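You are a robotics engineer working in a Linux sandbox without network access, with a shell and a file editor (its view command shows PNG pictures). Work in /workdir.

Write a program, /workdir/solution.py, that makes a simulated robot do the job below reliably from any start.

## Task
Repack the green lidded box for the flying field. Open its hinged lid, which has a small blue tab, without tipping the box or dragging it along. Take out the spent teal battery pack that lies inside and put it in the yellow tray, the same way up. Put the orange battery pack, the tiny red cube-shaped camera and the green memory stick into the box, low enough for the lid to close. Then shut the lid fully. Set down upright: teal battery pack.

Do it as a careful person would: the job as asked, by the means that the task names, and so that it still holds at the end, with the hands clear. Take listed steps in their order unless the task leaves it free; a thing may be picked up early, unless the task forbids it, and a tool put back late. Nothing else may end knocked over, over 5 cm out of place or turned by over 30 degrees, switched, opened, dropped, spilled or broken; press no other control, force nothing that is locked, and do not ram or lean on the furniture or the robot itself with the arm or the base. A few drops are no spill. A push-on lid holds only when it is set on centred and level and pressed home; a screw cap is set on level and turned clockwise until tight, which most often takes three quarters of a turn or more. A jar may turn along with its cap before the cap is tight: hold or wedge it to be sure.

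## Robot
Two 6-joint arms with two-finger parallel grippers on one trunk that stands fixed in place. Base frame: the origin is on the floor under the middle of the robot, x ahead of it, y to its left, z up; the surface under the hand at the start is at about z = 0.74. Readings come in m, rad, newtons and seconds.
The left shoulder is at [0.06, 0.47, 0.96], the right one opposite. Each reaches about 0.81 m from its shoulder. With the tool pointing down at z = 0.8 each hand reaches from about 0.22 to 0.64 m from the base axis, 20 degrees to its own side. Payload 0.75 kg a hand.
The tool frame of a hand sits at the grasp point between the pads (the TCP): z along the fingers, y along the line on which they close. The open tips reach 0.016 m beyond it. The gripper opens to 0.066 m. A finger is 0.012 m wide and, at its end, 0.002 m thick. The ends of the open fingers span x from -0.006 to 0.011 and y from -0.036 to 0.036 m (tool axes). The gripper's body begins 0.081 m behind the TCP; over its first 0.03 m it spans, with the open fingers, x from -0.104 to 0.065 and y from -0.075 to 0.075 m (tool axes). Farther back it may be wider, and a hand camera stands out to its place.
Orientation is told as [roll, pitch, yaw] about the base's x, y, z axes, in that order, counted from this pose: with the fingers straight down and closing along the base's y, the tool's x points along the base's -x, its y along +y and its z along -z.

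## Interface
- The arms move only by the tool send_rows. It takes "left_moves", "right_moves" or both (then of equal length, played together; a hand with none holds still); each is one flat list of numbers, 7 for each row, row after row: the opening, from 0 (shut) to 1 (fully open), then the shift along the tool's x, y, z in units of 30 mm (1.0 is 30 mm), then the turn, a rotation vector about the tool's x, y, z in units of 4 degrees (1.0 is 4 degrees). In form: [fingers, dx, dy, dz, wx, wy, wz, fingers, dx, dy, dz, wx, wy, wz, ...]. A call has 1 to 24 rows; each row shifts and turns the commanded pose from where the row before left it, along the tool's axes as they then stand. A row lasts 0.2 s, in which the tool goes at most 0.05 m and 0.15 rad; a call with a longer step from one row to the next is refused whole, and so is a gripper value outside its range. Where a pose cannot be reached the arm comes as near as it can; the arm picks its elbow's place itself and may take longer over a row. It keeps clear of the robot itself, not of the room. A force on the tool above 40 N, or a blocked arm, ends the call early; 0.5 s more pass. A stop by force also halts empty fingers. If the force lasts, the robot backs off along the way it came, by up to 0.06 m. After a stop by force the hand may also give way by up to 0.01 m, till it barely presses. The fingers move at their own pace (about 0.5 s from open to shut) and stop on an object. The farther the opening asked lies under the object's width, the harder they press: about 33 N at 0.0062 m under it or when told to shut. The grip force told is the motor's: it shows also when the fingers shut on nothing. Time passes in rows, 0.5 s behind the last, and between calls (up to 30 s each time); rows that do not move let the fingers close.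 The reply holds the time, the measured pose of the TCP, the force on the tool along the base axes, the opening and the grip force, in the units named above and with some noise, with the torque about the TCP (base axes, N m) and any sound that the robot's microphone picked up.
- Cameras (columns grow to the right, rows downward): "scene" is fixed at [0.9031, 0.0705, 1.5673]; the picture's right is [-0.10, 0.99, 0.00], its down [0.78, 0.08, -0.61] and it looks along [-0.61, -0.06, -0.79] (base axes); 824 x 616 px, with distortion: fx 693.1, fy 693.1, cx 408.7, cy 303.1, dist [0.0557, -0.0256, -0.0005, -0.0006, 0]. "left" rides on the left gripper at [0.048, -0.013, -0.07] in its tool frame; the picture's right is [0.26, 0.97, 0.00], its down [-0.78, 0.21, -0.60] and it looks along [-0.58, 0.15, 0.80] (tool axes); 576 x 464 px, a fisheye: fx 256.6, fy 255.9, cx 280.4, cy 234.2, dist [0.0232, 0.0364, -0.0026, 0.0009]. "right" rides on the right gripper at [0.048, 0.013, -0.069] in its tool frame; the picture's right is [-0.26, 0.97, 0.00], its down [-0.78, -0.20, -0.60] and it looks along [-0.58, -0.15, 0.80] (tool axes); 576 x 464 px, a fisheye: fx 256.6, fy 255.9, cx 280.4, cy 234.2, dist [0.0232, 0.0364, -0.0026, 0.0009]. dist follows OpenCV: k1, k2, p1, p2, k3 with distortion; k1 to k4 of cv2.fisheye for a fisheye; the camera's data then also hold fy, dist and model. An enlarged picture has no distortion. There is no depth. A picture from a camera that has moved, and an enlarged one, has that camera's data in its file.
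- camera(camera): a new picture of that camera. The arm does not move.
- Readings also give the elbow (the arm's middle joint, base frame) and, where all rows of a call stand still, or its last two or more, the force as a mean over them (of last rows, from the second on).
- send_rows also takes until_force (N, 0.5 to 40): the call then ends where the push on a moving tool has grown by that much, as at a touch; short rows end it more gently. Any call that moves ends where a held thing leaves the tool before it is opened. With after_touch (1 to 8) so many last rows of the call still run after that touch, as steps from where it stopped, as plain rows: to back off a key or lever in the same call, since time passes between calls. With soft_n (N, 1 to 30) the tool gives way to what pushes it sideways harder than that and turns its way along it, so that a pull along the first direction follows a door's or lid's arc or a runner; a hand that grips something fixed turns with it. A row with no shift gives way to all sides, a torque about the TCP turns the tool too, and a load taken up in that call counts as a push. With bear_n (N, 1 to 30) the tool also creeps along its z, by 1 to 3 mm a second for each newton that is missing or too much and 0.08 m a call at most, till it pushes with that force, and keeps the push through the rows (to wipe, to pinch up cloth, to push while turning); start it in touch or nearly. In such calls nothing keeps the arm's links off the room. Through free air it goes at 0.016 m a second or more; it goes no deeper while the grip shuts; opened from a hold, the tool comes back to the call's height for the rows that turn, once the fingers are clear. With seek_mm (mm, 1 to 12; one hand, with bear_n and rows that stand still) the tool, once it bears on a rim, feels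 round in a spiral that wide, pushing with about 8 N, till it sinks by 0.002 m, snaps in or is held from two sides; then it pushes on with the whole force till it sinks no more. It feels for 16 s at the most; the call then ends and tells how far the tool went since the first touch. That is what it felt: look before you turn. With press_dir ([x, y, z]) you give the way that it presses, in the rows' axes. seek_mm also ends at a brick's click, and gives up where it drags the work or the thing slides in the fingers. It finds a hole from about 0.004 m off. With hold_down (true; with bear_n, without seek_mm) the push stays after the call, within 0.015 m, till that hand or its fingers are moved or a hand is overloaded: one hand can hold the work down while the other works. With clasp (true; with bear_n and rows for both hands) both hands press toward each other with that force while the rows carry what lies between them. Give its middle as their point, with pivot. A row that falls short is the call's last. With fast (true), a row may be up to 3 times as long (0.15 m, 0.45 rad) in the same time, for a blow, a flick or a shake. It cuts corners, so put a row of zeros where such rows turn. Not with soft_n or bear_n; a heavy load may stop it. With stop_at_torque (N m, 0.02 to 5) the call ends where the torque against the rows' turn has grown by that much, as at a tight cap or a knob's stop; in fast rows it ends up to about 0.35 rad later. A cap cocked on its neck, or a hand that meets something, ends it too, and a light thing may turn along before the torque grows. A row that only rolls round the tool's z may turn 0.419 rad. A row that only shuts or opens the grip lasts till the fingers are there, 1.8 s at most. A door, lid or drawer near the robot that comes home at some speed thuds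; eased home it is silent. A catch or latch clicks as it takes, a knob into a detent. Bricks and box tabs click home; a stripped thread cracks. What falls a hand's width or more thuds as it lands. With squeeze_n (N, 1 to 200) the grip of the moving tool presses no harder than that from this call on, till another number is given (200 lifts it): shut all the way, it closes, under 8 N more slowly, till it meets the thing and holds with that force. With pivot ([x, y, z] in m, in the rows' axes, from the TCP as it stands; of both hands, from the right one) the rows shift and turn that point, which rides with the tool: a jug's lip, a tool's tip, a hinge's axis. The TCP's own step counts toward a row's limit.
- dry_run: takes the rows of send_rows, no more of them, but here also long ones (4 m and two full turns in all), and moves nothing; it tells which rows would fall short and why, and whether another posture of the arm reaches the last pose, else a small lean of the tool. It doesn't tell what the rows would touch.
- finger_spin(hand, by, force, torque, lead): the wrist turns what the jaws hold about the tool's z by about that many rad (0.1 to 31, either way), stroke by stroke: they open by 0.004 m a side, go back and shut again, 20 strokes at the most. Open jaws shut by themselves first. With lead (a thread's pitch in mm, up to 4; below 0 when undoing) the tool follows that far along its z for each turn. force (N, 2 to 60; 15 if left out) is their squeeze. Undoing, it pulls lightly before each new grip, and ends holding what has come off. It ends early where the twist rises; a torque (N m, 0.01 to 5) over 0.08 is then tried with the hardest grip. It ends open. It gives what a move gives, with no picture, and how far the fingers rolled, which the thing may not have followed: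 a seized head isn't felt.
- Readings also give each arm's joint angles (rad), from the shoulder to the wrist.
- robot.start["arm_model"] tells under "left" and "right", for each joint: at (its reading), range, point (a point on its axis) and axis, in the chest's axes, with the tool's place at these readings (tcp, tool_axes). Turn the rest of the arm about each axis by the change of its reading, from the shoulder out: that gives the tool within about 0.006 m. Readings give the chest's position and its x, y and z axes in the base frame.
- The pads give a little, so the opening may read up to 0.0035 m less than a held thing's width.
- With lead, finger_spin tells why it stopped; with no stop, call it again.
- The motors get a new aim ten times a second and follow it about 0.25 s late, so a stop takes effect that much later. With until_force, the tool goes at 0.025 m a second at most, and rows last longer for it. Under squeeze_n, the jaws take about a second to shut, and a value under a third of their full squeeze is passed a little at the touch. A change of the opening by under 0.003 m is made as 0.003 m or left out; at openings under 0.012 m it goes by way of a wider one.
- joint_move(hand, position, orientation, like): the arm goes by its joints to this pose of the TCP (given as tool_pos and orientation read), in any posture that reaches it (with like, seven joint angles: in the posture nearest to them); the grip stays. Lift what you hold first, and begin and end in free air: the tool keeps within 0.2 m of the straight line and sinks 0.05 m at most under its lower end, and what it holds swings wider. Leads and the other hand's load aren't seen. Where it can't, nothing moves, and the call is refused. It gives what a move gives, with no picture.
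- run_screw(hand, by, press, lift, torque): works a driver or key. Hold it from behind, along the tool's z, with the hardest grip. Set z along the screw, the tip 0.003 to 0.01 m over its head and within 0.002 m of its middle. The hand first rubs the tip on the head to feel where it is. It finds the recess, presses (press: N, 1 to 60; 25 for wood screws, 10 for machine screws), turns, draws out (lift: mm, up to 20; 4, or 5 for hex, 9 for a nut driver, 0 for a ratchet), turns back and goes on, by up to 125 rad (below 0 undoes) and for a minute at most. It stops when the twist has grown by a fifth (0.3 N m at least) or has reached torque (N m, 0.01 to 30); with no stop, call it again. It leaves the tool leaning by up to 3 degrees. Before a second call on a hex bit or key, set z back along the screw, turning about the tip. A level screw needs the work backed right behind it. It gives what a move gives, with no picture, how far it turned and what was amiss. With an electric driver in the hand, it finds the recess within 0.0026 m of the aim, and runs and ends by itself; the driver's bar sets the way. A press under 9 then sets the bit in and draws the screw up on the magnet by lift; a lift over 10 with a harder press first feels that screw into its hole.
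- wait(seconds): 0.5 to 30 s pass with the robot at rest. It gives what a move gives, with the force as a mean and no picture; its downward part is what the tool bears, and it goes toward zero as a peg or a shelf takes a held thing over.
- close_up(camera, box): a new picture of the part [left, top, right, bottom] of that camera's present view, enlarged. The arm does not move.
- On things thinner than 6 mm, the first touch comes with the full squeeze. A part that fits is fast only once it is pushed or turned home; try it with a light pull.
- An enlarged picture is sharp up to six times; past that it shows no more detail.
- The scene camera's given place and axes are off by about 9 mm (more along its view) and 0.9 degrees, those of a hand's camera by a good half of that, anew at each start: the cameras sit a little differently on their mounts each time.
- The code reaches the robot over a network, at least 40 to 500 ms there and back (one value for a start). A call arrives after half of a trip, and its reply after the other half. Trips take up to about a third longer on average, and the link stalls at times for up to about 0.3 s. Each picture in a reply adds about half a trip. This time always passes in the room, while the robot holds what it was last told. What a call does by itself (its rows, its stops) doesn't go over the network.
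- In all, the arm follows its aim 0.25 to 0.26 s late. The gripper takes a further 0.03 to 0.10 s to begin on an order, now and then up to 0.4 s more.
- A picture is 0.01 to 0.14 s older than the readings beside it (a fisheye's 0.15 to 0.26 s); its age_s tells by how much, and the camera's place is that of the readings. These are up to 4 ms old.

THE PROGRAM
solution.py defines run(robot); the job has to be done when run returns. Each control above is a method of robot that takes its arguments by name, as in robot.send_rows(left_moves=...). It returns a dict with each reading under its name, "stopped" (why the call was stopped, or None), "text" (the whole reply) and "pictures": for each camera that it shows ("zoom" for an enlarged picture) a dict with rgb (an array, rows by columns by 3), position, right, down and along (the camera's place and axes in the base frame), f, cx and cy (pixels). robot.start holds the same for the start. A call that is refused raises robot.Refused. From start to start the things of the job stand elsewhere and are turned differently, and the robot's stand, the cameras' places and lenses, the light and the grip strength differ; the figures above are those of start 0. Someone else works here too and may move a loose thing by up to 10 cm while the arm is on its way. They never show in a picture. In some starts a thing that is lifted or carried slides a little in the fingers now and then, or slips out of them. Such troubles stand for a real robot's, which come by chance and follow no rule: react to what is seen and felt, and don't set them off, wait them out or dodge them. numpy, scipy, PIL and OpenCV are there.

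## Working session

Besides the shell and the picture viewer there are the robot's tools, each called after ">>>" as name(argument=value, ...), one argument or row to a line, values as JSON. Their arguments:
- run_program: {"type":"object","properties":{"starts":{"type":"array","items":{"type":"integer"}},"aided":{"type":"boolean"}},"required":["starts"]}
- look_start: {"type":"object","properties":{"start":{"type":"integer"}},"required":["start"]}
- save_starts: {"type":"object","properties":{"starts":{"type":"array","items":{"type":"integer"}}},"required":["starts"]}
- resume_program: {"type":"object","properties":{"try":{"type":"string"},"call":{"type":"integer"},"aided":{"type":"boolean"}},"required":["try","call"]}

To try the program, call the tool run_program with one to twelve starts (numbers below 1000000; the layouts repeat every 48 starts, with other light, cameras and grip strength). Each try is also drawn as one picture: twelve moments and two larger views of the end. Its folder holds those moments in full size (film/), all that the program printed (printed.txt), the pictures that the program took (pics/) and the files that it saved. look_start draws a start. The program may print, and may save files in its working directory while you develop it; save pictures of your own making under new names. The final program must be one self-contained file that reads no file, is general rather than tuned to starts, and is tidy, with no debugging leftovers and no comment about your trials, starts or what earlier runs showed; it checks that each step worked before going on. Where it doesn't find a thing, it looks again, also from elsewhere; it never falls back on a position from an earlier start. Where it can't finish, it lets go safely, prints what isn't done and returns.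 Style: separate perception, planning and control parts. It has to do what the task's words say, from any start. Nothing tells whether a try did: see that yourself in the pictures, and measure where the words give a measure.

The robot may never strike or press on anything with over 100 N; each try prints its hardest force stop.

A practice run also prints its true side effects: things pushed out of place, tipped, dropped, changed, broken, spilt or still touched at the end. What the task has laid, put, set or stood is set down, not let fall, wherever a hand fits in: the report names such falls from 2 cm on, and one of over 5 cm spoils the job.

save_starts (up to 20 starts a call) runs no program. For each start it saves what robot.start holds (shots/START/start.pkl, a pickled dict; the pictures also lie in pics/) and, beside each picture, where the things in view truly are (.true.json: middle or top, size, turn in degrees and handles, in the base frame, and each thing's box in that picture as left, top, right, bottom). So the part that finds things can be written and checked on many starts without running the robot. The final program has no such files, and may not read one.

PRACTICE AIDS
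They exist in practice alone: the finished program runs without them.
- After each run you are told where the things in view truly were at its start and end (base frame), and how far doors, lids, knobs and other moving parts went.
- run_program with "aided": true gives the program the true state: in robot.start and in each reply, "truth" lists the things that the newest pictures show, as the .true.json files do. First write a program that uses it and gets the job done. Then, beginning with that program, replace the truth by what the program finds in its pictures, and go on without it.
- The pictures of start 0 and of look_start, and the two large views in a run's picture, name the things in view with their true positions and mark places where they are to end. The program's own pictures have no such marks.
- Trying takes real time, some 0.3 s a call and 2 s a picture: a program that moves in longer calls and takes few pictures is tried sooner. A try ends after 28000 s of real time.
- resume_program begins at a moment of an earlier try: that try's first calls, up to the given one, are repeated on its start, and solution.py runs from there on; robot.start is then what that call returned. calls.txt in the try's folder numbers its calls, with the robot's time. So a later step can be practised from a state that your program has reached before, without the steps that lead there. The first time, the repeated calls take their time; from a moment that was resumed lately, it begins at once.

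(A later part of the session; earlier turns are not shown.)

```bash
cd /workdir && cat src/e_task.py
```

```text
# ----------------------------------------------------------------------------
# The job
# ----------------------------------------------------------------------------

class Setback(Exception):
    """A step did not work; it may be tried anew from the state in which things now are."""


class Worker:
    """Looking and getting about."""

    def __init__(self, robot):
        self.models = [ArmModel(robot.start, side) for side in ("left", "right")]
        self.rig, self.world = Rig(robot, self.models), World(self.models)
        self.arms, self.held = self.rig.arms, None
        self.world.observe(robot.start["pictures"]["scene"])
        for arm in self.arms.values():
            self.world.observe(robot.start["pictures"][arm.side], arm.model, arm.q, arm.width)
        for arm in self.arms.values():
            self.rig.align(arm)

    def obstacles(self, parked=True):
        """What is in the way, with the other arm parked or where it is now."""
        things = {name: self.world[name] for name in self.world.floors}
        postures = {model: rest_joints(model) if parked else arm.q for model, arm in self.arms.items()}
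        return Obstacles(things, self.world.clutter, postures)

    def look(self, arm=None):
        """Take in a picture of this arm's camera, or of the scene camera; returns the names of what it showed."""
        if arm is None:
            return self.world.observe(self.rig.picture("scene"), held=self.held).found
        self.rig.hold(arm)
        return self.world.observe(self.rig.picture(arm.side), arm.model, arm.q, arm.width, self.held).found

    def follow(self, arm, path):
        if not self.rig.move({arm: path}):
            raise Setback(f"the {arm.side} arm was stopped")

    def glide(self, arm, path, step):
        """Follow a path at about this step a row."""
        self.follow(arm, np.vstack([joint_line(a, b, step) for a, b in zip([arm.goal, *path], path)]))

    def travel(self, arm, q, opening=None):
        """Go to q by a free way, with the fingers set to this opening on the way."""
        if not np.isfinite(q).all():
            raise Setback(f"that is out of the {arm.side} arm's reach")
        holding = self.held and self.held.model is arm.model
        opening = arm.opening if opening is None or holding else opening
        balls = self.held.balls if holding else np.vstack([hand_balls(arm.opening), hand_balls(opening)])
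        corners = route(self.obstacles(parked=False), arm.model, arm.goal, q, balls)
        if corners is None:
            self.follow(arm, arm.shifted(-0.04 * arm.model.pose(arm.goal)[1][:, 2]))
            raise Setback(f"no free way for the {arm.side} arm")
        arm.opening = opening
        legs = [joint_line(a, b, 0.02 if holding else 0.03) for a, b in zip([arm.goal, *corners], corners)]
        self.follow(arm, np.vstack([[*leg, leg[-1]] for leg in legs]))

    def park(self, arm):
        if np.any(abs(arm.goal - rest_joints(arm.model)) > 0.1):
            self.travel(arm, rest_joints(arm.model))

    def take_turn(self, model):
        """The arm of this model, once the other is out of its way."""
        for other, arm in self.arms.items():
            if other is not model:
                self.park(arm)
        return self.arms[model]

    def overview(self):
        """Look with the scene camera, with both arms out of its way."""
        for arm in self.arms.values():
            self.park(arm)
        return self.look()

    def view(self, model, target, distance):
        """Look at a point from about this distance with this arm, if it can."""
        for q in viewpoints(self.obstacles(), model, target, distance, self.arms[model].goal)[:1]:
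            arm = self.take_turn(model)
            self.travel(arm, q, OPEN_WIDTH)
            return self.look(arm)
        return []

    def nearest_first(self, spot):
        return sorted(self.models, key=lambda model: np.linalg.norm(spot - model.kin.shoulder))

    def find(self, name):
        """Unless a thing's place is known, look for it: from the scene camera, then all over the table,
        beginning where it was lost."""
        if name in self.world or name in self.overview():
            return
        spots = [self.world[holder].origin for holder in ("box", "tray") if holder in self.world]
        spots += [np.array([x, y, TABLE_Z]) for y in (0.12, 0.28, -0.06, -0.24) for x in (0.3, 0.5)]
        if name in self.world.leads:
            lead = self.world.leads[name]
            spots = sorted([lead, *spots], key=lambda spot: np.linalg.norm(spot - lead))
        for arm_rank in (0, 1):
            for spot in spots:
                if name in self.view(self.nearest_first(spot)[arm_rank], spot, 0.27):
                    return
        raise Setback(f"the {name} is nowhere to be seen")

    def survey(self):
        """Let each arm look at the box from two places or more, which also shows how far its readings are off."""
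        self.find("box")
        for model in self.models:
            for count, (offset, distance) in enumerate(((0.06, 0.34), (0.14, 0.24), (0.22, 0.2), (0.0, 0.22))):
                if count < 2 or model not in self.world.fingers_seen:
                    middle = self.world["box"].origin
                    self.view(model, middle + offset * unit((model.kin.shoulder - middle) * [1, 1, 0]), distance)
        return True


class Catch:
    """Undoing the catch. With the box clamped between the hands, one fingertip of the front hand bears down in
    the seam under the lid, and the hand rolls about it till the other fingertip has lifted the tab."""

    DOWN_FORCE = 10.0

    def __init__(self, worker, front, rear):
        self.worker, self.rig, self.box = worker, worker.rig, worker.world["box"]
        self.front, self.rear = front, rear
        self.pry, self.stay = worker.arms[front.model], worker.arms[rear.model]

    def heights(self):
        """Of the fingertip at the seam and of the one under the tab."""
        return [self.box.local(self.pry.point(self.front.tip * [1, side, 1]))[2] for side in (1, -1)]

    def below_seam(self):
        pry = self.pry
        below = self.worker.world.below_seam(self.rig.picture(pry.side), pry.model, pry.q, self.front.tip)
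        trace("below", round(below * 1e3, 1))
        return below

    def steered(self, q, rise=0.0, roll=0.0):
        weights = np.diag([0.25, 1, 1]) @ self.box.axes.T
        return self.pry.model.steer(q, self.front.tip, rise * Z, self.front.end * roll, weights)

    def go(self, q, slow=1):
        done = self.rig.move({self.pry: [q], self.stay: [self.stay.goal]}, slow)
        trace("catch", self.box.local(self.pry.point(self.front.tip, q))[2].round(4) * 1e3, self.box.local(self.pry.point(self.front.tip)) * 1e3, round(self.heights()[1] * 1e3, 1), self.box.local(self.stay.point(self.rear.tip)) * 1e3, "A", self.box.local(self.pry.point(self.front.tip * [1, -1, 1]))[:2] * 1e3, "roll", round(self.pry.twist() / PRY_OPENING * self.front.end))
        if not done:
            raise Setback("an arm was stopped at the catch")

    def clamp(self, force, down=0.0):
        self.pry.push(force * self.box.axes @ self.front.inward - down * Z, self.front.tip)
        self.stay.push(force * self.box.axes @ self.rear.inward - down / 2 * Z, self.rear.tip)
        trace("clamp", force, down)
        self.go(self.pry.goal, slow=4)

    def find_seam(self):
        """Slide the fingertip up the wall till the picture shows it caught in the seam, and let the box down again."""
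        start, rise, belows = self.pry.goal, 0.0, [self.below_seam()]
        seam = self.heights()[0] + belows[0]
        while rise < 0.02:
            rise += 0.003 if belows[-1] > 0.003 else 0.0015
            self.go(self.steered(start, rise))
            belows.append(self.below_seam())
            lifted = self.heights()[0] + belows[-1] - seam
            if belows[-1] > 0.002:
                seam += lifted / 2
            caught = belows[-1] < 0.0015 and lifted > 0.0012 and belows[-2] - belows[-1] < 0.0006
            if caught or lifted > 0.004 or belows[-1] < -0.003:
                break
        self.go(self.steered(start, rise - max(lifted, 0.0) - 0.001))

    def prise(self):
        """Roll till the tab is lifted, and a little farther as long as the catch still holds it down."""
        start, seam = self.pry.goal, self.heights()[0]
        for roll in np.arange(rad(5), 2 * PRY_ROLL, rad(2.5)):
            self.go(self.steered(start, roll=roll))
            pivot, lifter = self.heights()
            resisted = self.front.end * self.pry.twist() / PRY_OPENING > 8.0
            if abs(pivot - seam) > 0.005 or lifter > pivot + 0.003 * resisted:
                break

    def undo(self, squeeze):
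        try:
            self.pry.push(np.zeros(3))
            self.go(self.steered(self.pry.goal, self.front.point[2] - self.heights()[0]))
            for force in (6, 12):
                self.clamp(force)
            self.find_seam()
            self.clamp(squeeze, self.DOWN_FORCE)
            self.prise()
            for share in (0.4, 0.0):
                self.clamp(share * squeeze, share * self.DOWN_FORCE)
        finally:
            self.worker.world.disturb(LID_RESTING / 2)
            for arm in (self.pry, self.stay):
                arm.push(np.zeros(3))
            self.rig.move({self.pry: self.pry.shifted(self.box.axes @ [0, -0.03, 0.012], 0.006),
                           self.stay: self.stay.shifted(self.box.axes @ [0, 0.003, 0])})
        self.worker.follow(self.pry, self.pry.shifted(self.box.axes @ [0, -0.04, 0.04]))
        self.worker.look(self.pry)


class Lid:
    """Opening and shutting the box."""

    def __init__(self, worker):
        self.worker, self.rig, self.world = worker, worker.rig, worker.world
        self.squeeze = 25.0

    def angle(self):
        return self.world["box"].pose[3]

    def is_known(self):
        return self.world.lid_spread() < LID_KNOWN and (self.angle() > LID_DOWN or self.world.latched is not None)

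    def is_shut(self):
        return self.angle() < LID_DOWN and self.world.latched

    def measure(self):
        """Look till it is known how far the lid stands open or, if it is down, whether its catch holds."""
        worker = self.worker
        looks = [self.inspect if self.angle() < LID_DOWN else worker.look, worker.overview, self.inspect]
        looks += [lambda model=model: worker.view(model, self.world["box"].origin, 0.36) for model in worker.models]
        for look in looks:
            if not self.is_known():
                look()
        if not self.is_known():
            raise Setback("the lid cannot be made out")

    def inspect(self):
        """Look at the seam of the lid from the front."""
        worker = self.worker
        front, _, _ = catch_braces(worker.obstacles(), worker.models)
        arm = worker.take_turn(front.model)
        worker.travel(arm, front.approach(self.world["box"])[0], OPEN_WIDTH)
        self.world.set_lid(self.angle(), 0.2)
        worker.look(arm)

    def open_further(self):
        """One step towards the open lid; True if it is seen to be open."""
        self.measure()
        if self.angle() > LID_OPEN - rad(9):
            return True
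        if self.is_shut():
            self.undo_catch()
        elif self.angle() < rad(35):
            self.lead(lifting_stroke(self.worker.obstacles(parked=False), self.worker.models), LID_HALF_OPEN)
        else:
            self.push(LID_OPEN)
        return False

    def shut_further(self):
        """One step towards the shut lid; True if it is seen to be shut."""
        self.measure()
        if self.is_shut():
            return True
        self.push(LID_HALF_OPEN if self.angle() > LID_HALF_OPEN + rad(15) else 0.0)
        return False

    def place_braces(self):
        """Bring both hands close to their walls, looking on the way."""
        worker = self.worker
        *braces, cost = catch_braces(worker.obstacles(), worker.models)
        if not np.isfinite(cost):
            raise Setback("no room for the hands at the catch")
        planned = self.world["box"]
        for brace in braces:
            arm = worker.arms[brace.model]
            worker.travel(arm, brace.approach(self.world["box"])[0], brace.opening)
            for stage in (1, 2):
                worker.look(arm)
                box = self.world["box"]
                q = brace.approach(box)[stage]
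                if np.linalg.norm(box.origin - planned.origin) > 0.02 or not np.isfinite(q).all():
                    raise Setback("the box has been moved")
                worker.glide(arm, [q], 0.012)
                self.rig.settle(arm)
            arm.push(np.zeros(3))
            self.rig.hold(arm)
        return braces

    def undo_catch(self):
        catch = Catch(self.worker, *self.place_braces())
        squeeze, self.squeeze = self.squeeze, min(self.squeeze + 3, 31)
        catch.undo(squeeze)

    def push(self, target):
        stroke = pushing_stroke(self.worker.obstacles(), self.worker.models, target)
        if stroke.model:
            self.worker.take_turn(stroke.model)
        self.lead(stroke, target)

    def lead(self, stroke, target):
        worker = self.worker
        if stroke.path is None:
            raise Setback("no arm can get at the lid")
        arm = worker.arms[stroke.model]
        trace("stroke", arm.side, round(stroke.cost, 1), round(np.degrees(target)))
        worker.travel(arm, stroke.path[0], 0.0)
        self.rig.settle(arm)
        try:
            worker.glide(arm, stroke.path[1:-1], 0.007)
        finally:
            _, back, up = self.world["box"].local(arm.point(TIP)) - HINGE
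            self.world.disturb(np.clip(np.arctan2(up, -back), *sorted([self.angle(), target])))
        trace("led", arm.lag(TIP) * 1e3)
        if target == 0:
            self.press_home(arm)
        worker.glide(arm, stroke.path[-1:], 0.012)

    def press_home(self, arm):
        """Press on the lid, harder and harder, till the catch clicks."""
        for force in (8, 14, 20, 26, 31, 36):
            if "click" in self.rig.text:
                break
            arm.push(-force * Z, TIP)
            done = self.rig.hold(arm, 3)
            trace("press", force, self.world["box"].local(arm.point(TIP)) * 1e3)
            if not done:
                break
        arm.push(np.zeros(3))
        self.rig.hold(arm)


class Packer:
    """Moving the loose things."""

    def __init__(self, worker):
        self.worker, self.rig, self.world = worker, worker.rig, worker.world
        self.stage, self.fallen, self.boxed, self.failed = None, None, {}, []

    def is_home(self, name):
        floor = self.world.floors.get(name, TABLE_Z)
        return floor == TABLE_Z + TRAY_FLOOR if name == "teal pack" else floor >= TABLE_Z + BOX_FLOOR

    def homes(self, name):
        """The sets of spots at which a thing may end."""
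        if name == "teal pack":
            return [spots_in_tray(self.world["tray"])]
        waiting = sum(other != name and not self.is_home(other) for other in NEW_THINGS)
        homes = [spots_in_box(self.world["box"], name, waiting, [model.kin.shoulder for model in self.worker.models])]
        if name == "stick" and self.is_home("orange pack"):
            homes.append(spots_on_pack(self.world["orange pack"]))
        return homes

    def locate(self, name):
        """Find a thing. One that was let go inside the box and shows nowhere else lies hidden there."""
        try:
            self.worker.find(name)
        except Setback:
            if name not in self.boxed:
                raise
            self.world.expect(name, self.boxed[name].pose, self.boxed[name].floor)

    def options(self, name):
        """The grasps on a thing, best first. A kind that has just failed counts as worse."""
        options = all_grasps(self.worker.obstacles(), name, self.worker.models)
        for grasp in options:
            grasp.cost += 1.5 * self.failed.count(grasp.kind)
        return sorted(options, key=lambda grasp: grasp.cost)

    def bring_nearer(self, name):
        """Move a thing to its place, or to a spot on the way there; True if it is in its place.
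        One that has fallen into its place is set down there properly, if it can be taken."""
        worker = self.worker
        if not worker.held:
            worker.find("tray" if name == "teal pack" else "box")
            self.locate(name)
            fallen, self.fallen = self.fallen == name and self.world.is_sharp(name), None
            if self.is_home(name) and not fallen:
                return True
            transfer = best_transfer(worker.obstacles(), self.options(name), worker.models, self.homes(name))
            if transfer.grasp is None:
                return self.is_home(name) or self.nudge(name)
            self.pick_up(transfer)
        self.set_down()
        return self.is_home(name)

    def clear_way_for_lid(self, name):
        """Move a thing to a handy spot if the open lid would be in the way of taking it."""
        worker = self.worker
        if not worker.held:
            worker.find(name)
            transfer = early_transfer(worker.obstacles(), name, worker.models, self.homes(name))
            if transfer is None:
                return True
            self.pick_up(transfer)
        self.set_down()
        return True

    def nudge(self, name):
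        """Slide a thing that lies too tight for any grasp a little way towards the open, and look at it again."""
        worker = self.worker
        for _ in range(2):
            stroke = freeing_stroke(worker.obstacles(), name, worker.models)
            if stroke.path is None:
                self.world.forget(name)
                raise Setback(f"no way to get at the {name}")
            arm = worker.take_turn(stroke.model)
            trace("nudge", name, arm.side, round(stroke.cost, 1))
            if np.linalg.norm(arm.point(TIP, stroke.path[0]) - arm.point(TIP)) < 0.015:
                break
            worker.travel(arm, stroke.path[0], 0.0)
            worker.look(arm)
        worker.travel(arm, stroke.path[0], 0.0)
        self.rig.settle(arm)
        self.world.forget(name)
        worker.glide(arm, stroke.path[1:], 0.008)
        worker.look(arm)
        return False

    def refit(self, grasp):
        """The same grasp on the thing as it is now known to lie."""
        for fresh in grasps(self.worker.obstacles(), grasp.name, grasp.model, like=grasp):
            if fresh.cost < grasp.cost + 6:
                return fresh
        raise Setback(f"the {grasp.name} does not lie as planned")

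    def pick_up(self, transfer):
        worker, grasp = self.worker, transfer.grasp
        name, arm = grasp.name, worker.take_turn(grasp.model)
        self.boxed.pop(name, None)
        self.failed.append(grasp.kind)
        trace("pick", name, arm.side, grasp.choice, round(grasp.cost, 1), round(transfer.cost, 1), transfer.staged)
        worker.travel(arm, grasp.path[-1], grasp.opening)
        if name not in worker.look(arm):
            self.world.forget(name)
            raise Setback(f"the {name} is not where it was")
        grasp = self.refit(grasp)
        worker.travel(arm, grasp.path[-1])
        near = len(grasp.path) // 2
        worker.glide(arm, grasp.path[:near - 1:-1], 0.012)
        self.rig.settle(arm)
        worker.look(arm)
        grasp = self.refit(grasp)
        if np.linalg.norm(arm.point(TIP, grasp.path[near]) - arm.point(TIP)) > 0.015:
            raise Setback(f"the {name} has been moved")
        worker.glide(arm, grasp.path[near::-1], 0.008)
        trace("down", arm.lag(TIP) * 1e3)
        if np.linalg.norm(arm.lag(TIP)) > 0.008:
            worker.glide(arm, grasp.path[1:], 0.012)
            raise Setback(f"the fingers met something beside the {name}")
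        self.rig.set_opening(arm, max(grasp.width - 0.009, 0.0))
        trace("shut", round(arm.width * 1e3, 1), arm.lag(TIP) * 1e3)
        self.world.forget(name, hand=arm.point())
        if not self.holds(arm, grasp):
            self.rig.set_opening(arm, grasp.opening)
            worker.glide(arm, grasp.path[1:], 0.012)
            raise Setback(f"the fingers missed the {name}")
        worker.held, self.stage, self.failed = grasp, transfer.spots if transfer.staged else None, []
        worker.glide(arm, grasp.path[1:], 0.01)

    @staticmethod
    def holds(arm, grasp):
        return -0.005 < arm.width - grasp.width < 0.006

    def check_grip(self):
        """After a setback: is the thing still between the fingers?"""
        grasp = self.worker.held
        arm = grasp and self.worker.arms[grasp.model]
        if grasp and not self.holds(arm, grasp):
            self.worker.held, self.fallen = None, grasp.name
            self.world.forget(grasp.name, hand=arm.point())

    def placing(self, grasp, anywhere):
        """The path up from where the held thing is best set down, and the floor there."""
        obstacles = self.worker.obstacles()
        homes = [] if anywhere else [self.stage] if self.stage else self.homes(grasp.name)
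        for choices in (homes, [spots_on_table(obstacles, grasp.name, grasp.model, grasp.model)]):
            found = [(cost, path, spots.floor) for spots in choices for path, cost in placings(obstacles, grasp, spots)]
            if found:
                trace("placing", [(round(c, 1), f) for c, _, f in found])
                return min(found, key=lambda placing: placing[0])[1:]
        raise Setback(f"no place for the {grasp.name}")

    def set_down(self, anywhere=False):
        """Set the held thing down in its place or else on the table, and see where it then lies."""
        worker, grasp = self.worker, self.worker.held
        arm = worker.arms[grasp.model]
        worker.travel(arm, self.placing(grasp, anywhere)[0][-1])
        worker.look(arm)
        path, floor = self.placing(grasp, anywhere)
        worker.travel(arm, path[-1])
        self.rig.settle(arm)
        worker.glide(arm, path[::-1], 0.008)
        for _ in range(8):
            trace("touch", arm.lag(TIP) * 1e3, round(arm.width * 1e3, 1))
            if arm.lag(TIP)[2] > 0.0045:
                break
            worker.follow(arm, arm.shifted(-0.003 * Z))
        if not self.holds(arm, grasp):
            raise Setback(f"the {grasp.name} has slipped out")
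        worker.follow(arm, arm.shifted((arm.lag(TIP)[2] - 0.002) * Z))
        self.rig.set_opening(arm, release_width(grasp))
        thing, worker.held = grasp.thing(arm.q, floor), None
        self.world.expect(grasp.name, thing.pose, floor)
        if grasp.name in NEW_THINGS and self.is_home(grasp.name):
            self.boxed[grasp.name] = thing
        worker.glide(arm, path[1:], 0.01)
        if grasp.name not in worker.look(arm) and grasp.name not in worker.view(arm.model, thing.origin, 0.24):
            self.world.forget(grasp.name)
            raise Setback(f"the {grasp.name} is not where it was set down")

    def let_go(self):
        """Set down whatever is still held."""
        if self.worker.held:
            self.set_down(anywhere=True)
        return True


class Job:
    """The steps in their order. Each is repeated till it finds its goal reached."""

    TRIES = 12

    def __init__(self, robot):
        self.worker = Worker(robot)
        self.lid, self.packer = Lid(self.worker), Packer(self.worker)

    def persist(self, step, *arguments):
        for _ in range(self.TRIES):
            try:
                if step(*arguments):
                    return True
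            except Exception as setback:
                print("Setback:", setback)
                trace("SETBACK", setback, "" if isinstance(setback, Setback) else _tb.format_exc())
                self.packer.check_grip()
        return False

    def all_packed(self):
        """Look over the table once more, and put right what is not in its place."""
        self.worker.overview()
        return all(self.packer.bring_nearer(name) for name in ("teal pack", *NEW_THINGS))

    def hands_clear(self):
        self.worker.overview()
        return True

    def do(self):
        """Returns the steps that are not done."""
        lid, packer = self.lid, self.packer
        steps = [("finding the box", self.worker.survey),
                 *((f"getting at the {name}", packer.clear_way_for_lid, name) for name in NEW_THINGS),
                 ("opening the lid", lid.open_further),
                 ("putting the teal pack in the tray", packer.bring_nearer, "teal pack"),
                 *((f"putting the {name} in the box", packer.bring_nearer, name) for name in NEW_THINGS),
                 ("checking the contents", self.all_packed),
                 ("shutting the lid", lid.shut_further)]
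        while steps and self.persist(*steps[0][1:]):
            steps.pop(0)
        self.persist(packer.let_go)
        self.persist(self.hands_clear)
        return [step[0] for step in steps]


def run(robot):
    undone = Job(robot).do()
    print("Not done: " + "; ".join(undone) if undone else "The box is repacked and shut.")
```

>>> run_program(
  starts=[135,136,137,138,139,140,141,142,143,144,145,146],
)

```text
start 135: the program ran to its end; ended at 469 s after 246 calls; force stops 0; side effects: none; picture: runs/049_start135/film.png
truly, at the start (base frame, m): battery safe lid middle [0.51, 0.084, 0.813], turned to -0.0 degrees (shut 0.0, open 115.0); yellow reject tray middle [0.403, -0.134, 0.75], turned 75.0 degrees; battery pack middle [0.345, 0.057, 0.759], turned -95.0 degrees; battery safe middle [0.51, 0.085, 0.775], turned 0.0 degrees; mini camera middle [0.286, 0.254, 0.749], turned -4.0 degrees; memory stick middle [0.33, 0.18, 0.744], turned -136.0 degrees; capacitor middle [0.329, 0.282, 0.751], turned 45.0 degrees; paper cup middle [0.451, 0.345, 0.786], turned 133.0 degrees; capacitor middle [0.387, 0.403, 0.751], turned 96.0 degrees
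truly, at the end (base frame, m): battery safe lid middle [0.506, 0.091, 0.813], turned to -0.0 degrees (shut 0.0, open 115.0); battery pack middle [0.405, -0.133, 0.766], turned -80.0 degrees; yellow reject tray middle [0.403, -0.134, 0.75], turned 75.0 degrees; battery pack middle [0.559, 0.075, 0.763], turned -174.0 degrees; battery safe middle [0.506, 0.092, 0.775], turned 2.0 degrees; mini camera middle [0.456, 0.124, 0.753], turned -43.0 degrees; memory stick middle [0.459, 0.069, 0.748], turned -178.0 degrees; paper cup middle [0.451, 0.345, 0.786], turned 133.0 degrees; capacitor middle [0.387, 0.403, 0.751], turned 96.0 degrees; capacitor middle [0.329, 0.282, 0.751], turned 45.0 degrees; half-built quadcopter middle [0.613, 0.434, 0.758], turned 63.0 degrees
truly, parts that move: battery safe lid turns from 0 (shut) to 115 (open) degrees: -0 at the start, -0 to 106.1 on the way, -0 at the end
Setback: the camera has been moved
The box is repacked and shut.

start 136: the program ran to its end; ended at 444 s after 225 calls; force stops 0; side effects: none; picture: runs/049_start136/film.png
truly, at the start (base frame, m): battery safe lid middle [0.41, -0.165, 0.813], turned to -0.0 degrees (shut 0.0, open 115.0); yellow reject tray middle [0.269, -0.322, 0.75], turned 178.0 degrees; battery pack middle [0.235, -0.155, 0.759], turned 90.0 degrees; battery safe middle [0.41, -0.164, 0.775], turned 0.0 degrees; mini camera middle [0.34, 0.06, 0.749], turned 147.0 degrees; memory stick middle [0.256, -0.008, 0.744], turned -87.0 degrees; speed controller middle [0.394, 0.518, 0.743], turned 31.0 degrees; paper cup middle [0.351, 0.295, 0.786], turned 133.0 degrees; half-built quadcopter middle [0.513, 0.384, 0.758], turned 63.0 degrees; capacitor middle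 [0.287, 0.353, 0.751], turned 96.0 degrees; power lead middle [0.29, 0.562, 0.744], turned -82.0 degrees; power lead middle [0.534, 0.6, 0.744], turned -26.0 degrees; capacitor middle [0.229, 0.232, 0.751], turned 45.0 degrees; flight controller middle [0.682, 0.547, 0.743], turned -25.0 degrees
truly, at the end (base frame, m): battery safe lid middle [0.409, -0.162, 0.813], turned to -0.0 degrees (shut 0.0, open 115.0); battery pack middle [0.271, -0.323, 0.766], turned -2.0 degrees; yellow reject tray middle [0.269, -0.322, 0.75], turned 178.0 degrees; battery pack middle [0.471, -0.177, 0.763], turned 93.0 degrees; battery safe middle [0.409, -0.161, 0.775], turned 3.0 degrees; memory stick middle [0.342, -0.166, 0.748], turned -177.0 degrees; paper cup middle [0.351, 0.295, 0.786], turned 133.0 degrees; speed controller middle [0.394, 0.518, 0.743], turned 31.0 degrees; half-built quadcopter middle [0.513, 0.384, 0.758], turned 63.0 degrees; power lead middle [0.29, 0.562, 0.744], turned -82.0 degrees; capacitor middle [0.229, 0.232, 0.751], turned 45.0 degrees; power lead middle [0.534, 0.6, 0.744], turned -26.0 degrees
truly, parts that move: battery safe lid turns from 0 (shut) to 115 (open) degrees: -0 at the start, -0 to 105.2 on the way, -0 at the end
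The box is repacked and shut.

start 137: the program ran to its end; ended at 589 s after 281 calls; force stops 0; side effects: none; picture: runs/049_start137/film.png
truly, at the start (base frame, m): battery safe lid middle [0.537, -0.051, 0.813], turned to -0.0 degrees (shut 0.0, open 115.0); yellow reject tray middle [0.507, -0.262, 0.75], turned 93.0 degrees; battery pack middle [0.255, -0.101, 0.759], turned 79.0 degrees; battery safe middle [0.537, -0.05, 0.775], turned 0.0 degrees; mini camera middle [0.313, 0.18, 0.749], turned 80.0 degrees; memory stick middle [0.267, 0.053, 0.744], turned -128.0 degrees; capacitor middle [0.279, 0.282, 0.751], turned 45.0 degrees; paper cup middle [0.401, 0.345, 0.786], turned 133.0 degrees
truly, at the end (base frame, m): battery safe lid middle [0.539, -0.042, 0.813], turned to -0.0 degrees (shut 0.0, open 115.0); battery pack middle [0.505, -0.262, 0.766], turned 92.0 degrees; yellow reject tray middle [0.507, -0.262, 0.75], turned 93.0 degrees; battery safe middle [0.539, -0.042, 0.775], turned 3.0 degrees; mini camera middle [0.515, -0.06, 0.753], turned 96.0 degrees; memory stick middle [0.457, -0.047, 0.748], turned -163.0 degrees; paper cup middle [0.401, 0.345, 0.786], turned 133.0 degrees; capacitor middle [0.279, 0.282, 0.751], turned 45.0 degrees; half-built quadcopter middle [0.563, 0.434, 0.758], turned 63.0 degrees; speed controller middle [0.444, 0.568, 0.743], turned 31.0 degrees; power lead middle [0.34, 0.612, 0.744], turned -82.0 degrees
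truly, parts that move: battery safe lid turns from 0 (shut) to 115 (open) degrees: -0 at the start, -0 to 106.3 on the way, -0 at the end
Setback: the orange pack is not where it was
The box is repacked and shut.

start 138: the program ran to its end; ended at 346 s after 195 calls; force stops 12, the hardest at 40 N; side effects: none; picture: runs/049_start138/film.png
truly, at the start (base frame, m): battery safe lid middle [0.46, -0.089, 0.813], turned to -0.0 degrees (shut 0.0, open 115.0); yellow reject tray middle [0.278, -0.251, 0.75], turned -171.0 degrees; battery pack middle [0.266, -0.147, 0.759], turned 179.0 degrees; battery safe middle [0.46, -0.088, 0.775], turned 0.0 degrees; mini camera middle [0.296, 0.163, 0.749], turned -103.0 degrees; memory stick middle [0.256, -0.058, 0.744], turned 29.0 degrees; capacitor middle [0.279, 0.282, 0.751], turned 45.0 degrees
truly, at the end (base frame, m): battery safe lid middle [0.454, 0.025, 0.889], turned to 105.9 degrees (shut 0.0, open 115.0); battery pack middle [0.272, 0.023, 0.762], turned 46.0 degrees; yellow reject tray middle [0.292, -0.232, 0.75], turned -172.0 degrees; battery pack middle [0.266, -0.147, 0.759], turned 179.0 degrees; battery safe middle [0.456, -0.082, 0.775], turned 1.0 degrees; mini camera middle [0.296, 0.163, 0.749], turned -103.0 degrees; memory stick middle [0.256, -0.058, 0.744], turned 29.0 degrees; paper cup middle [0.401, 0.345, 0.786], turned 133.0 degrees; capacitor middle [0.279, 0.282, 0.751], turned 45.0 degrees; half-built quadcopter middle [0.563, 0.434, 0.758], turned 63.0 degrees; speed controller middle [0.444, 0.568, 0.743], turned 31.0 degrees; power lead middle [0.34, 0.612, 0.744], turned -82.0 degrees
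truly, parts that move: battery safe lid turns from 0 (shut) to 115 (open) degrees: -0 at the start, -0 to 105.9 on the way, 105.9 at the end
Setback: the right arm was stopped
Setback: the right arm was stopped
Setback: the right arm was stopped
Setback: the right arm was stopped
Setback: the right arm was stopped
Setback: the right arm was stopped
Setback: the right arm was stopped
Setback: the right arm was stopped
Setback: the right arm was stopped
Setback: the right arm was stopped
Setback: the right arm was stopped
Setback: the right arm was stopped
Not done: putting the teal pack in the tray; putting the orange pack in the box; putting the camera in the box; putting the stick in the box; checking the contents; shutting the lid

start 139: the program ran to its end; ended at 531 s after 258 calls; force stops 0; side effects: none; picture: runs/049_start139/film.png
truly, at the start (base frame, m): battery safe lid middle [0.421, -0.101, 0.813], turned to -0.0 degrees (shut 0.0, open 115.0); yellow reject tray middle [0.272, -0.294, 0.75], turned -53.0 degrees; battery pack middle [0.237, -0.125, 0.759], turned 127.0 degrees; battery safe middle [0.421, -0.1, 0.775], turned 0.0 degrees; mini camera middle [0.324, 0.08, 0.749], turned 120.0 degrees; memory stick middle [0.241, -0.012, 0.744], turned 106.0 degrees; capacitor middle [0.279, 0.232, 0.751], turned 45.0 degrees; paper cup middle [0.401, 0.295, 0.786], turned 133.0 degrees
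truly, at the end (base frame, m): battery safe lid middle [0.418, -0.096, 0.813], turned to -0.0 degrees (shut 0.0, open 115.0); battery pack middle [0.274, -0.294, 0.766], turned -54.0 degrees; yellow reject tray middle [0.273, -0.293, 0.75], turned -53.0 degrees; battery safe middle [0.418, -0.096, 0.775], turned 1.0 degrees; mini camera middle [0.422, -0.133, 0.753], turned 33.0 degrees; memory stick middle [0.357, -0.071, 0.748], turned 91.0 degrees; paper cup middle [0.401, 0.295, 0.786], turned 133.0 degrees; capacitor middle [0.337, 0.353, 0.751], turned 96.0 degrees; speed controller middle [0.444, 0.518, 0.743], turned 31.0 degrees; capacitor middle [0.279, 0.232, 0.751], turned 45.0 degrees; half-built quadcopter middle [0.563, 0.384, 0.758], turned 63.0 degrees; power lead middle [0.34, 0.562, 0.744], turned -82.0 degrees
truly, parts that move: battery safe lid turns from 0 (shut) to 115 (open) degrees: -0 at the start, -0 to 106.6 on the way, -0 at the end
Setback: the fingers missed the camera
The box is repacked and shut.

start 140: the program ran to its end; ended at 597 s after 258 calls; force stops 0; side effects: none; picture: runs/049_start140/film.png
truly, at the start (base frame, m): battery safe lid middle [0.51, -0.182, 0.813], turned to -0.0 degrees (shut 0.0, open 115.0); yellow reject tray middle [0.32, -0.348, 0.75], turned -178.0 degrees; battery pack middle [0.321, -0.205, 0.759], turned 5.0 degrees; battery safe middle [0.51, -0.181, 0.775], turned 0.0 degrees; mini camera middle [0.346, -0.055, 0.749], turned 103.0 degrees; memory stick middle [0.307, 0.003, 0.744], turned 125.0 degrees; capacitor middle [0.387, 0.353, 0.751], turned 96.0 degrees; power lead middle [0.39, 0.562, 0.744], turned -82.0 degrees; paper cup middle [0.451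, 0.295, 0.786], turned 133.0 degrees
truly, at the end (base frame, m): battery safe lid middle [0.511, -0.17, 0.813], turned to -0.0 degrees (shut 0.0, open 115.0); battery pack middle [0.322, -0.347, 0.766], turned -13.0 degrees; yellow reject tray middle [0.321, -0.348, 0.75], turned -178.0 degrees; battery pack middle [0.574, -0.183, 0.763], turned 3.0 degrees; battery safe middle [0.511, -0.17, 0.775], turned 4.0 degrees; mini camera middle [0.507, -0.209, 0.753], turned 79.0 degrees; paper cup middle [0.451, 0.295, 0.786], turned 133.0 degrees; capacitor middle [0.387, 0.353, 0.751], turned 96.0 degrees; capacitor middle [0.329, 0.232, 0.751], turned 45.0 degrees; power lead middle [0.39, 0.562, 0.744], turned -82.0 degrees; speed controller middle [0.494, 0.518, 0.743], turned 31.0 degrees; half-built quadcopter middle [0.613, 0.384, 0.758], turned 63.0 degrees
truly, parts that move: battery safe lid turns from 0 (shut) to 115 (open) degrees: -0 at the start, -0 to 104.9 on the way, -0 at the end
The box is repacked and shut.

start 141: the program ran to its end; ended at 567 s after 300 calls; force stops 0; side effects: none; picture: runs/049_start141/film.png
truly, at the start (base frame, m): battery safe lid middle [0.46, -0.041, 0.813], turned to -0.0 degrees (shut 0.0, open 115.0); yellow reject tray middle [0.419, -0.26, 0.75], turned 108.0 degrees; battery pack middle [0.247, -0.041, 0.759], turned 16.0 degrees; battery safe middle [0.46, -0.04, 0.775], turned 0.0 degrees; mini camera middle [0.381, 0.082, 0.749], turned 66.0 degrees; memory stick middle [0.245, 0.02, 0.744], turned 39.0 degrees; capacitor middle [0.279, 0.232, 0.751], turned 45.0 degrees; paper cup middle [0.401, 0.295, 0.786], turned 133.0 degrees; capacitor middle [0.337, 0.353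, 0.751], turned 96.0 degrees
truly, at the end (base frame, m): battery safe lid middle [0.454, -0.037, 0.813], turned to -0.0 degrees (shut 0.0, open 115.0); battery pack middle [0.418, -0.259, 0.766], turned -72.0 degrees; yellow reject tray middle [0.419, -0.26, 0.75], turned 108.0 degrees; battery pack middle [0.513, -0.015, 0.763], turned -96.0 degrees; battery safe middle [0.454, -0.036, 0.775], turned 3.0 degrees; mini camera middle [0.448, -0.005, 0.753], turned -57.0 degrees; memory stick middle [0.39, -0.059, 0.748], turned 3.0 degrees; paper cup middle [0.401, 0.295, 0.786], turned 133.0 degrees; capacitor middle [0.279, 0.232, 0.751], turned 45.0 degrees; half-built quadcopter middle [0.563, 0.384, 0.758], turned 63.0 degrees
truly, parts that move: battery safe lid turns from 0 (shut) to 115 (open) degrees: -0 at the start, -0 to 105.6 on the way, -0 at the end
Setback: the fingers missed the camera
The box is repacked and shut.

start 142: the program ran to its end; ended at 562 s after 261 calls; force stops 0; side effects: none; picture: runs/049_start142/film.png
truly, at the start (base frame, m): battery safe lid middle [0.553, -0.051, 0.813], turned to -0.0 degrees (shut 0.0, open 115.0); yellow reject tray middle [0.436, -0.217, 0.75], turned -110.0 degrees; battery pack middle [0.318, 0.048, 0.759], turned -99.0 degrees; battery safe middle [0.553, -0.05, 0.775], turned 0.0 degrees; mini camera middle [0.229, 0.162, 0.749], turned -148.0 degrees; memory stick middle [0.246, -0.026, 0.744], turned 81.0 degrees; capacitor middle [0.279, 0.282, 0.751], turned 45.0 degrees; paper cup middle [0.401, 0.345, 0.786], turned 133.0 degrees
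truly, at the end (base frame, m): battery safe lid middle [0.547, -0.049, 0.813], turned to -0.0 degrees (shut 0.0, open 115.0); battery pack middle [0.439, -0.215, 0.766], turned 68.0 degrees; yellow reject tray middle [0.436, -0.217, 0.75], turned -109.0 degrees; battery safe middle [0.547, -0.048, 0.775], turned 2.0 degrees; mini camera middle [0.504, -0.057, 0.753], turned 173.0 degrees; memory stick middle [0.471, -0.01, 0.748], turned 92.0 degrees; paper cup middle [0.401, 0.345, 0.786], turned 133.0 degrees; capacitor middle [0.279, 0.282, 0.751], turned 45.0 degrees; half-built quadcopter middle [0.563, 0.434, 0.758], turned 63.0 degrees
truly, parts that move: battery safe lid turns from 0 (shut) to 115 (open) degrees: -0 at the start, -0 to 105.2 on the way, -0 at the end
Setback: the camera does not lie as planned
The box is repacked and shut.

start 143: the program ran to its end; ended at 601 s after 312 calls; force stops 0; side effects: none; picture: runs/049_start143/film.png
truly, at the start (base frame, m): battery safe lid middle [0.46, -0.079, 0.813], turned to -0.0 degrees (shut 0.0, open 115.0); yellow reject tray middle [0.419, -0.282, 0.75], turned 33.0 degrees; battery pack middle [0.257, -0.123, 0.759], turned -36.0 degrees; battery safe middle [0.46, -0.078, 0.775], turned 0.0 degrees; mini camera middle [0.273, 0.161, 0.749], turned -101.0 degrees; memory stick middle [0.247, 0.007, 0.744], turned 139.0 degrees; capacitor middle [0.279, 0.282, 0.751], turned 45.0 degrees; paper cup middle [0.401, 0.345, 0.786], turned 133.0 degrees
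truly, at the end (base frame, m): battery safe lid middle [0.457, -0.076, 0.813], turned to -0.0 degrees (shut 0.0, open 115.0); battery pack middle [0.422, -0.281, 0.766], turned -147.0 degrees; yellow reject tray middle [0.419, -0.282, 0.75], turned 33.0 degrees; battery pack middle [0.516, -0.067, 0.763], turned -128.0 degrees; battery safe middle [0.457, -0.075, 0.775], turned 7.0 degrees; mini camera middle [0.404, -0.121, 0.753], turned 8.0 degrees; memory stick middle [0.447, -0.119, 0.748], turned -83.0 degrees; paper cup middle [0.401, 0.345, 0.786], turned 133.0 degrees; capacitor middle [0.337, 0.403, 0.751], turned 96.0 degrees; capacitor middle [0.279, 0.282, 0.751], turned 45.0 degrees; half-built quadcopter middle [0.563, 0.434, 0.758], turned 63.0 degrees; speed controller middle [0.444, 0.568, 0.743], turned 31.0 degrees; power lead middle [0.339, 0.612, 0.744], turned -82.0 degrees
truly, parts that move: battery safe lid turns from 0 (shut) to 115 (open) degrees: -0 at the start, -0 to 106.2 on the way, -0 at the end
The box is repacked and shut.

start 144: the program ran to its end; ended at 693 s after 322 calls; force stops 0; side effects: none; picture: runs/049_start144/film.png
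truly, at the start (base frame, m): battery safe lid middle [0.544, -0.001, 0.813], turned to -0.0 degrees (shut 0.0, open 115.0); yellow reject tray middle [0.263, -0.174, 0.75], turned -85.0 degrees; battery pack middle [0.247, 0.045, 0.759], turned -154.0 degrees; battery safe middle [0.544, 0.0, 0.775], turned 0.0 degrees; mini camera middle [0.489, 0.128, 0.749], turned -119.0 degrees; memory stick middle [0.389, 0.197, 0.744], turned 147.0 degrees; capacitor middle [0.279, 0.332, 0.751], turned 45.0 degrees; paper cup middle [0.401, 0.395, 0.786], turned 133.0 degrees; capacitor middle [0.337, 0.453, 0.751], turned 96.0 degrees
truly, at the end (base frame, m): battery safe lid middle [0.542, 0.001, 0.813], turned to -0.0 degrees (shut 0.0, open 115.0); battery pack middle [0.267, -0.171, 0.766], turned 90.0 degrees; yellow reject tray middle [0.264, -0.172, 0.75], turned -84.0 degrees; battery pack middle [0.573, 0.025, 0.763], turned -145.0 degrees; battery safe middle [0.542, 0.002, 0.775], turned 3.0 degrees; mini camera middle [0.506, 0.037, 0.753], turned -71.0 degrees; memory stick middle [0.509, -0.019, 0.748], turned 168.0 degrees; paper cup middle [0.401, 0.395, 0.786], turned 133.0 degrees; capacitor middle [0.337, 0.453, 0.751], turned 96.0 degrees; capacitor middle [0.279, 0.332, 0.751], turned 45.0 degrees; half-built quadcopter middle [0.563, 0.484, 0.758], turned 63.0 degrees; power lead middle [0.339, 0.662, 0.744], turned -82.0 degrees
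truly, parts that move: battery safe lid turns from 0 (shut) to 115 (open) degrees: -0 at the start, -0 to 105.8 on the way, -0 at the end
Setback: the right arm was stopped
Setback: the orange pack does not lie as planned
The box is repacked and shut.

start 145: the program ran to its end; ended at 507 s after 262 calls; force stops 0; side effects: none; picture: runs/049_start145/film.png
truly, at the start (base frame, m): battery safe lid middle [0.46, 0.087, 0.813], turned to -0.0 degrees (shut 0.0, open 115.0); yellow reject tray middle [0.386, -0.188, 0.75], turned 122.0 degrees; battery pack middle [0.288, 0.023, 0.759], turned -96.0 degrees; battery safe middle [0.46, 0.088, 0.775], turned 0.0 degrees; mini camera middle [0.286, 0.145, 0.749], turned -13.0 degrees; memory stick middle [0.241, 0.275, 0.744], turned 145.0 degrees; paper cup middle [0.401, 0.395, 0.786], turned 133.0 degrees; capacitor middle [0.279, 0.332, 0.751], turned 45.0 degrees; capacitor middle [0.337, 0.453, 0.751], turned 96.0 degrees; half-built quadcopter middle [0.563, 0.484, 0.758], turned 63.0 degrees; wire reel middle [0.668, 0.266, 0.753], turned -49.0 degrees
truly, at the end (base frame, m): battery safe lid middle [0.459, 0.087, 0.813], turned to -0.0 degrees (shut 0.0, open 115.0); battery pack middle [0.386, -0.185, 0.766], turned -58.0 degrees; yellow reject tray middle [0.386, -0.188, 0.75], turned 122.0 degrees; battery pack middle [0.505, 0.109, 0.763], turned -131.0 degrees; battery safe middle [0.459, 0.088, 0.775], turned 4.0 degrees; mini camera middle [0.427, 0.118, 0.753], turned 0.0 degrees; memory stick middle [0.394, 0.066, 0.748], turned -176.0 degrees; paper cup middle [0.401, 0.395, 0.786], turned 133.0 degrees; capacitor middle [0.279, 0.332, 0.751], turned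 45.0 degrees; half-built quadcopter middle [0.563, 0.484, 0.758], turned 63.0 degrees; speed controller middle [0.444, 0.618, 0.743], turned 31.0 degrees; power lead middle [0.339, 0.662, 0.744], turned -82.0 degrees
truly, parts that move: battery safe lid turns from 0 (shut) to 115 (open) degrees: -0 at the start, -0 to 105 on the way, -0 at the end
The box is repacked and shut.

start 146: the program ran to its end; ended at 557 s after 241 calls; force stops 0; side effects: none; picture: runs/049_start146/film.png
truly, at the start (base frame, m): battery safe lid middle [0.51, 0.01, 0.813], turned to -0.0 degrees (shut 0.0, open 115.0); yellow reject tray middle [0.327, -0.278, 0.75], turned -40.0 degrees; battery pack middle [0.344, -0.017, 0.759], turned 84.0 degrees; battery safe middle [0.51, 0.011, 0.775], turned 0.0 degrees; mini camera middle [0.287, 0.193, 0.749], turned 115.0 degrees; memory stick middle [0.302, 0.078, 0.744], turned -24.0 degrees; capacitor middle [0.329, 0.232, 0.751], turned 45.0 degrees; paper cup middle [0.451, 0.295, 0.786], turned 133.0 degrees; capacitor middle [0.387, 0.353, 0.751], turned 96.0 degrees
truly, at the end (base frame, m): battery safe lid middle [0.507, 0.016, 0.813], turned to -0.0 degrees (shut 0.0, open 115.0); battery pack middle [0.329, -0.277, 0.766], turned 137.0 degrees; yellow reject tray middle [0.327, -0.278, 0.75], turned -40.0 degrees; battery pack middle [0.536, 0.036, 0.763], turned 33.0 degrees; battery safe middle [0.507, 0.017, 0.775], turned 3.0 degrees; mini camera middle [0.481, 0.0, 0.753], turned 79.0 degrees; memory stick middle [0.448, 0.048, 0.748], turned -88.0 degrees; paper cup middle [0.451, 0.295, 0.786], turned 133.0 degrees; capacitor middle [0.329, 0.232, 0.751], turned 45.0 degrees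; power lead middle [0.389, 0.562, 0.744], turned -82.0 degrees; speed controller middle [0.494, 0.518, 0.743], turned 31.0 degrees; half-built quadcopter middle [0.613, 0.384, 0.758], turned 63.0 degrees
truly, parts that move: battery safe lid turns from 0 (shut) to 115 (open) degrees: -0 at the start, -0 to 105.8 on the way, -0 at the end
The box is repacked and shut.
```

View /workdir/runs/049_start138/film.png

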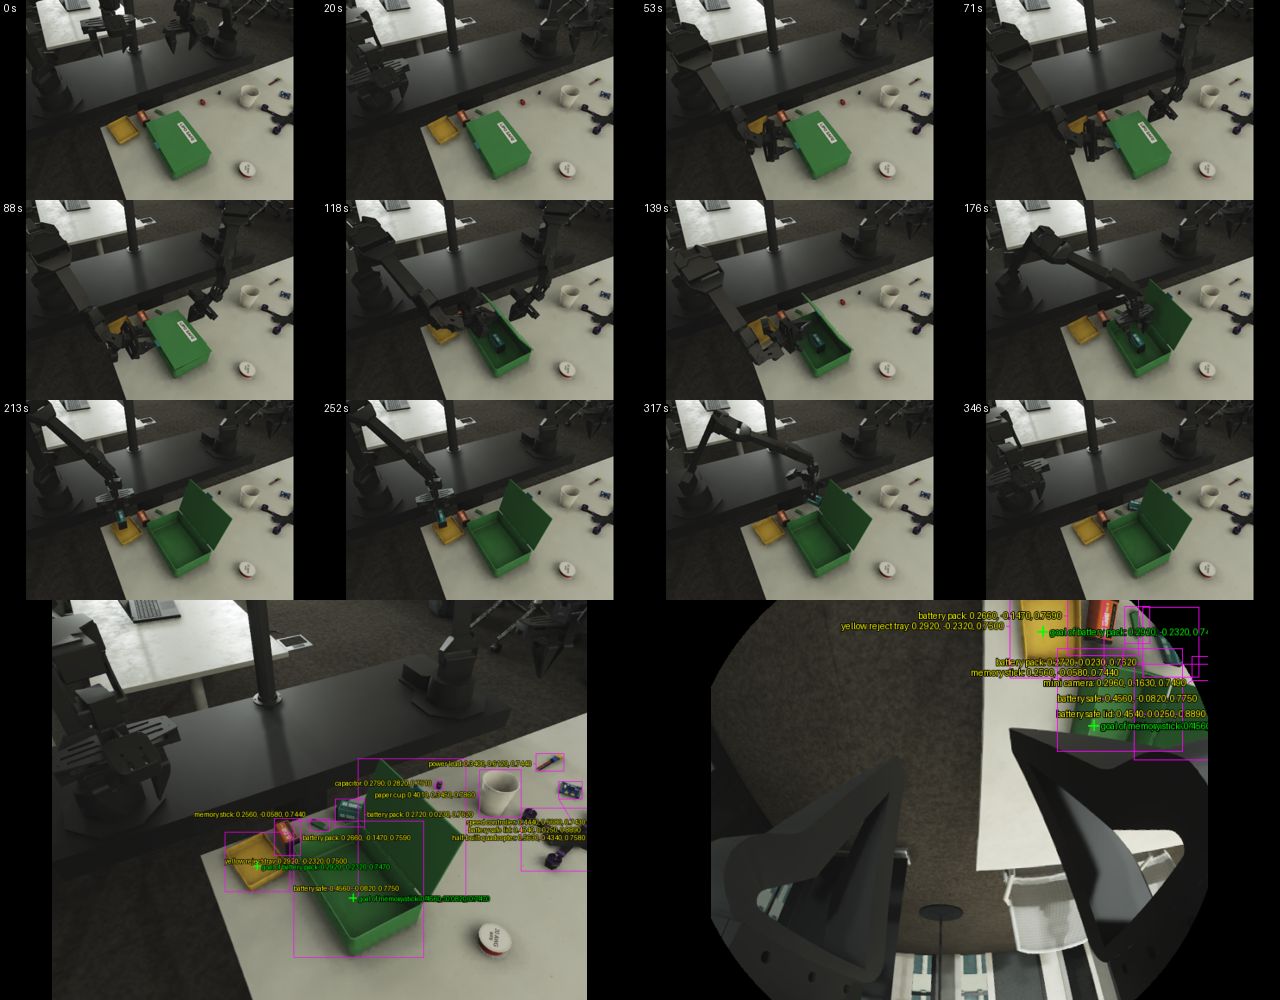

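```bash
cd /workdir && ls runs/049_start138 runs/049_start138/pics | head -80; cut -c1-220 runs/049_start138/calls.txt | tail -110
```

```text
runs/049_start138:
calls.txt
film
film.png
pics
printed.txt
solution.py

runs/049_start138/pics:
000_left.json
000_left.png
000_right.json
000_right.png
000_scene.json
000_scene.png
007_left.json
007_left.png
011_left.json
011_left.png
018_right.json
018_right.png
021_right.json
021_right.png
027_right.json
027_right.png
030_right.json
030_right.png
039_left.json
039_left.png
043_left.json
043_left.png
050_right.json
050_right.png
052_right.json
052_right.png
054_right.json
054_right.png
056_right.json
056_right.png
059_right.json
059_right.png
061_right.json
061_right.png
080_right.json
080_right.png
091_scene.json
091_scene.png
105_scene.json
105_scene.png
111_right.json
111_right.png
118_right.json
118_right.png
126_right.json
126_right.png
132_right.json
132_right.png
138_right.json
138_right.png
145_right.json
145_right.png
153_right.json
153_right.png
161_right.json
161_right.png
167_right.json
167_right.png
175_right.json
175_right.png
182_right.json
182_right.png
189_right.json
189_right.png
197_right.json
197_right.png
204_right.json
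204_right.png
213_right.json
213_right.png
223_right.json
86 161.3 s send_rows
87 166.7 s send_rows
88 169.1 s send_rows
89 169.9 s send_rows
90 170.0 s camera
91 171.4 s send_rows
92 173.8 s send_rows
93 174.6 s send_rows
94 175.4 s send_rows
95 176.2 s send_rows
96 176.3 s camera
97 179.1 s send_rows
98 180.4 s send_rows
99 184.2 s send_rows
100 189.9 s send_rows
101 192.9 s send_rows
102 193.7 s send_rows
103 193.8 s camera
104 195.2 s send_rows
105 199.4 s send_rows
106 201.2 s send_rows
107 202.0 s send_rows
108 202.2 s camera
109 203.5 s send_rows
110 204.3 s send_rows
111 208.7 s send_rows
112 210.8 s send_rows
113 211.6 s send_rows
114 211.7 s camera
115 213.0 s send_rows
116 213.9 s send_rows
117 218.6 s send_rows
118 220.7 s send_rows
119 221.4 s send_rows
120 221.5 s camera
121 222.8 s send_rows
122 223.6 s send_rows
123 224.4 s send_rows
124 228.6 s send_rows
125 230.4 s send_rows
126 231.2 s send_rows
127 231.3 s camera
128 232.9 s send_rows
129 233.9 s send_rows
130 234.8 s send_rows
131 238.9 s send_rows
132 240.8 s send_rows
133 241.6 s send_rows
134 241.7 s camera
135 243.0 s send_rows
136 243.8 s send_rows
137 247.9 s send_rows
138 249.7 s send_rows
139 250.5 s send_rows
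140 250.6 s camera
141 252.0 s send_rows
142 252.8 s send_rows
143 253.6 s send_rows
144 257.9 s send_rows
145 259.9 s send_rows
146 260.7 s send_rows
147 260.8 s camera
148 262.1 s send_rows
149 262.9 s send_rows
150 267.2 s send_rows
151 269.3 s send_rows
152 270.1 s send_rows
153 270.1 s camera
154 271.5 s send_rows
155 272.3 s send_rows
156 273.1 s send_rows
157 277.2 s send_rows
158 279.0 s send_rows
159 279.8 s send_rows
160 279.9 s camera
161 281.3 s send_rows
162 282.1 s send_rows
163 282.9 s send_rows
164 287.0 s send_rows
165 288.9 s send_rows
166 289.7 s send_rows
167 289.8 s camera
168 291.0 s send_rows
169 292.0 s send_rows
170 296.3 s send_rows
171 298.4 s send_rows
172 299.2 s send_rows
173 299.3 s camera
174 300.6 s send_rows
175 301.4 s send_rows
176 302.2 s send_rows
177 306.3 s send_rows
178 311.9 s send_rows
179 317.1 s send_rows
180 317.9 s send_rows
181 318.0 s camera
182 319.2 s send_rows
183 320.0 s send_rows
184 320.8 s send_rows
185 321.6 s send_rows
186 324.8 s send_rows
187 325.6 s send_rows
188 327.0 s send_rows
189 329.8 s send_rows
190 330.6 s send_rows
191 330.7 s camera
192 336.6 s send_rows
193 342.1 s send_rows
194 345.7 s send_rows
195 345.9 s camera
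```

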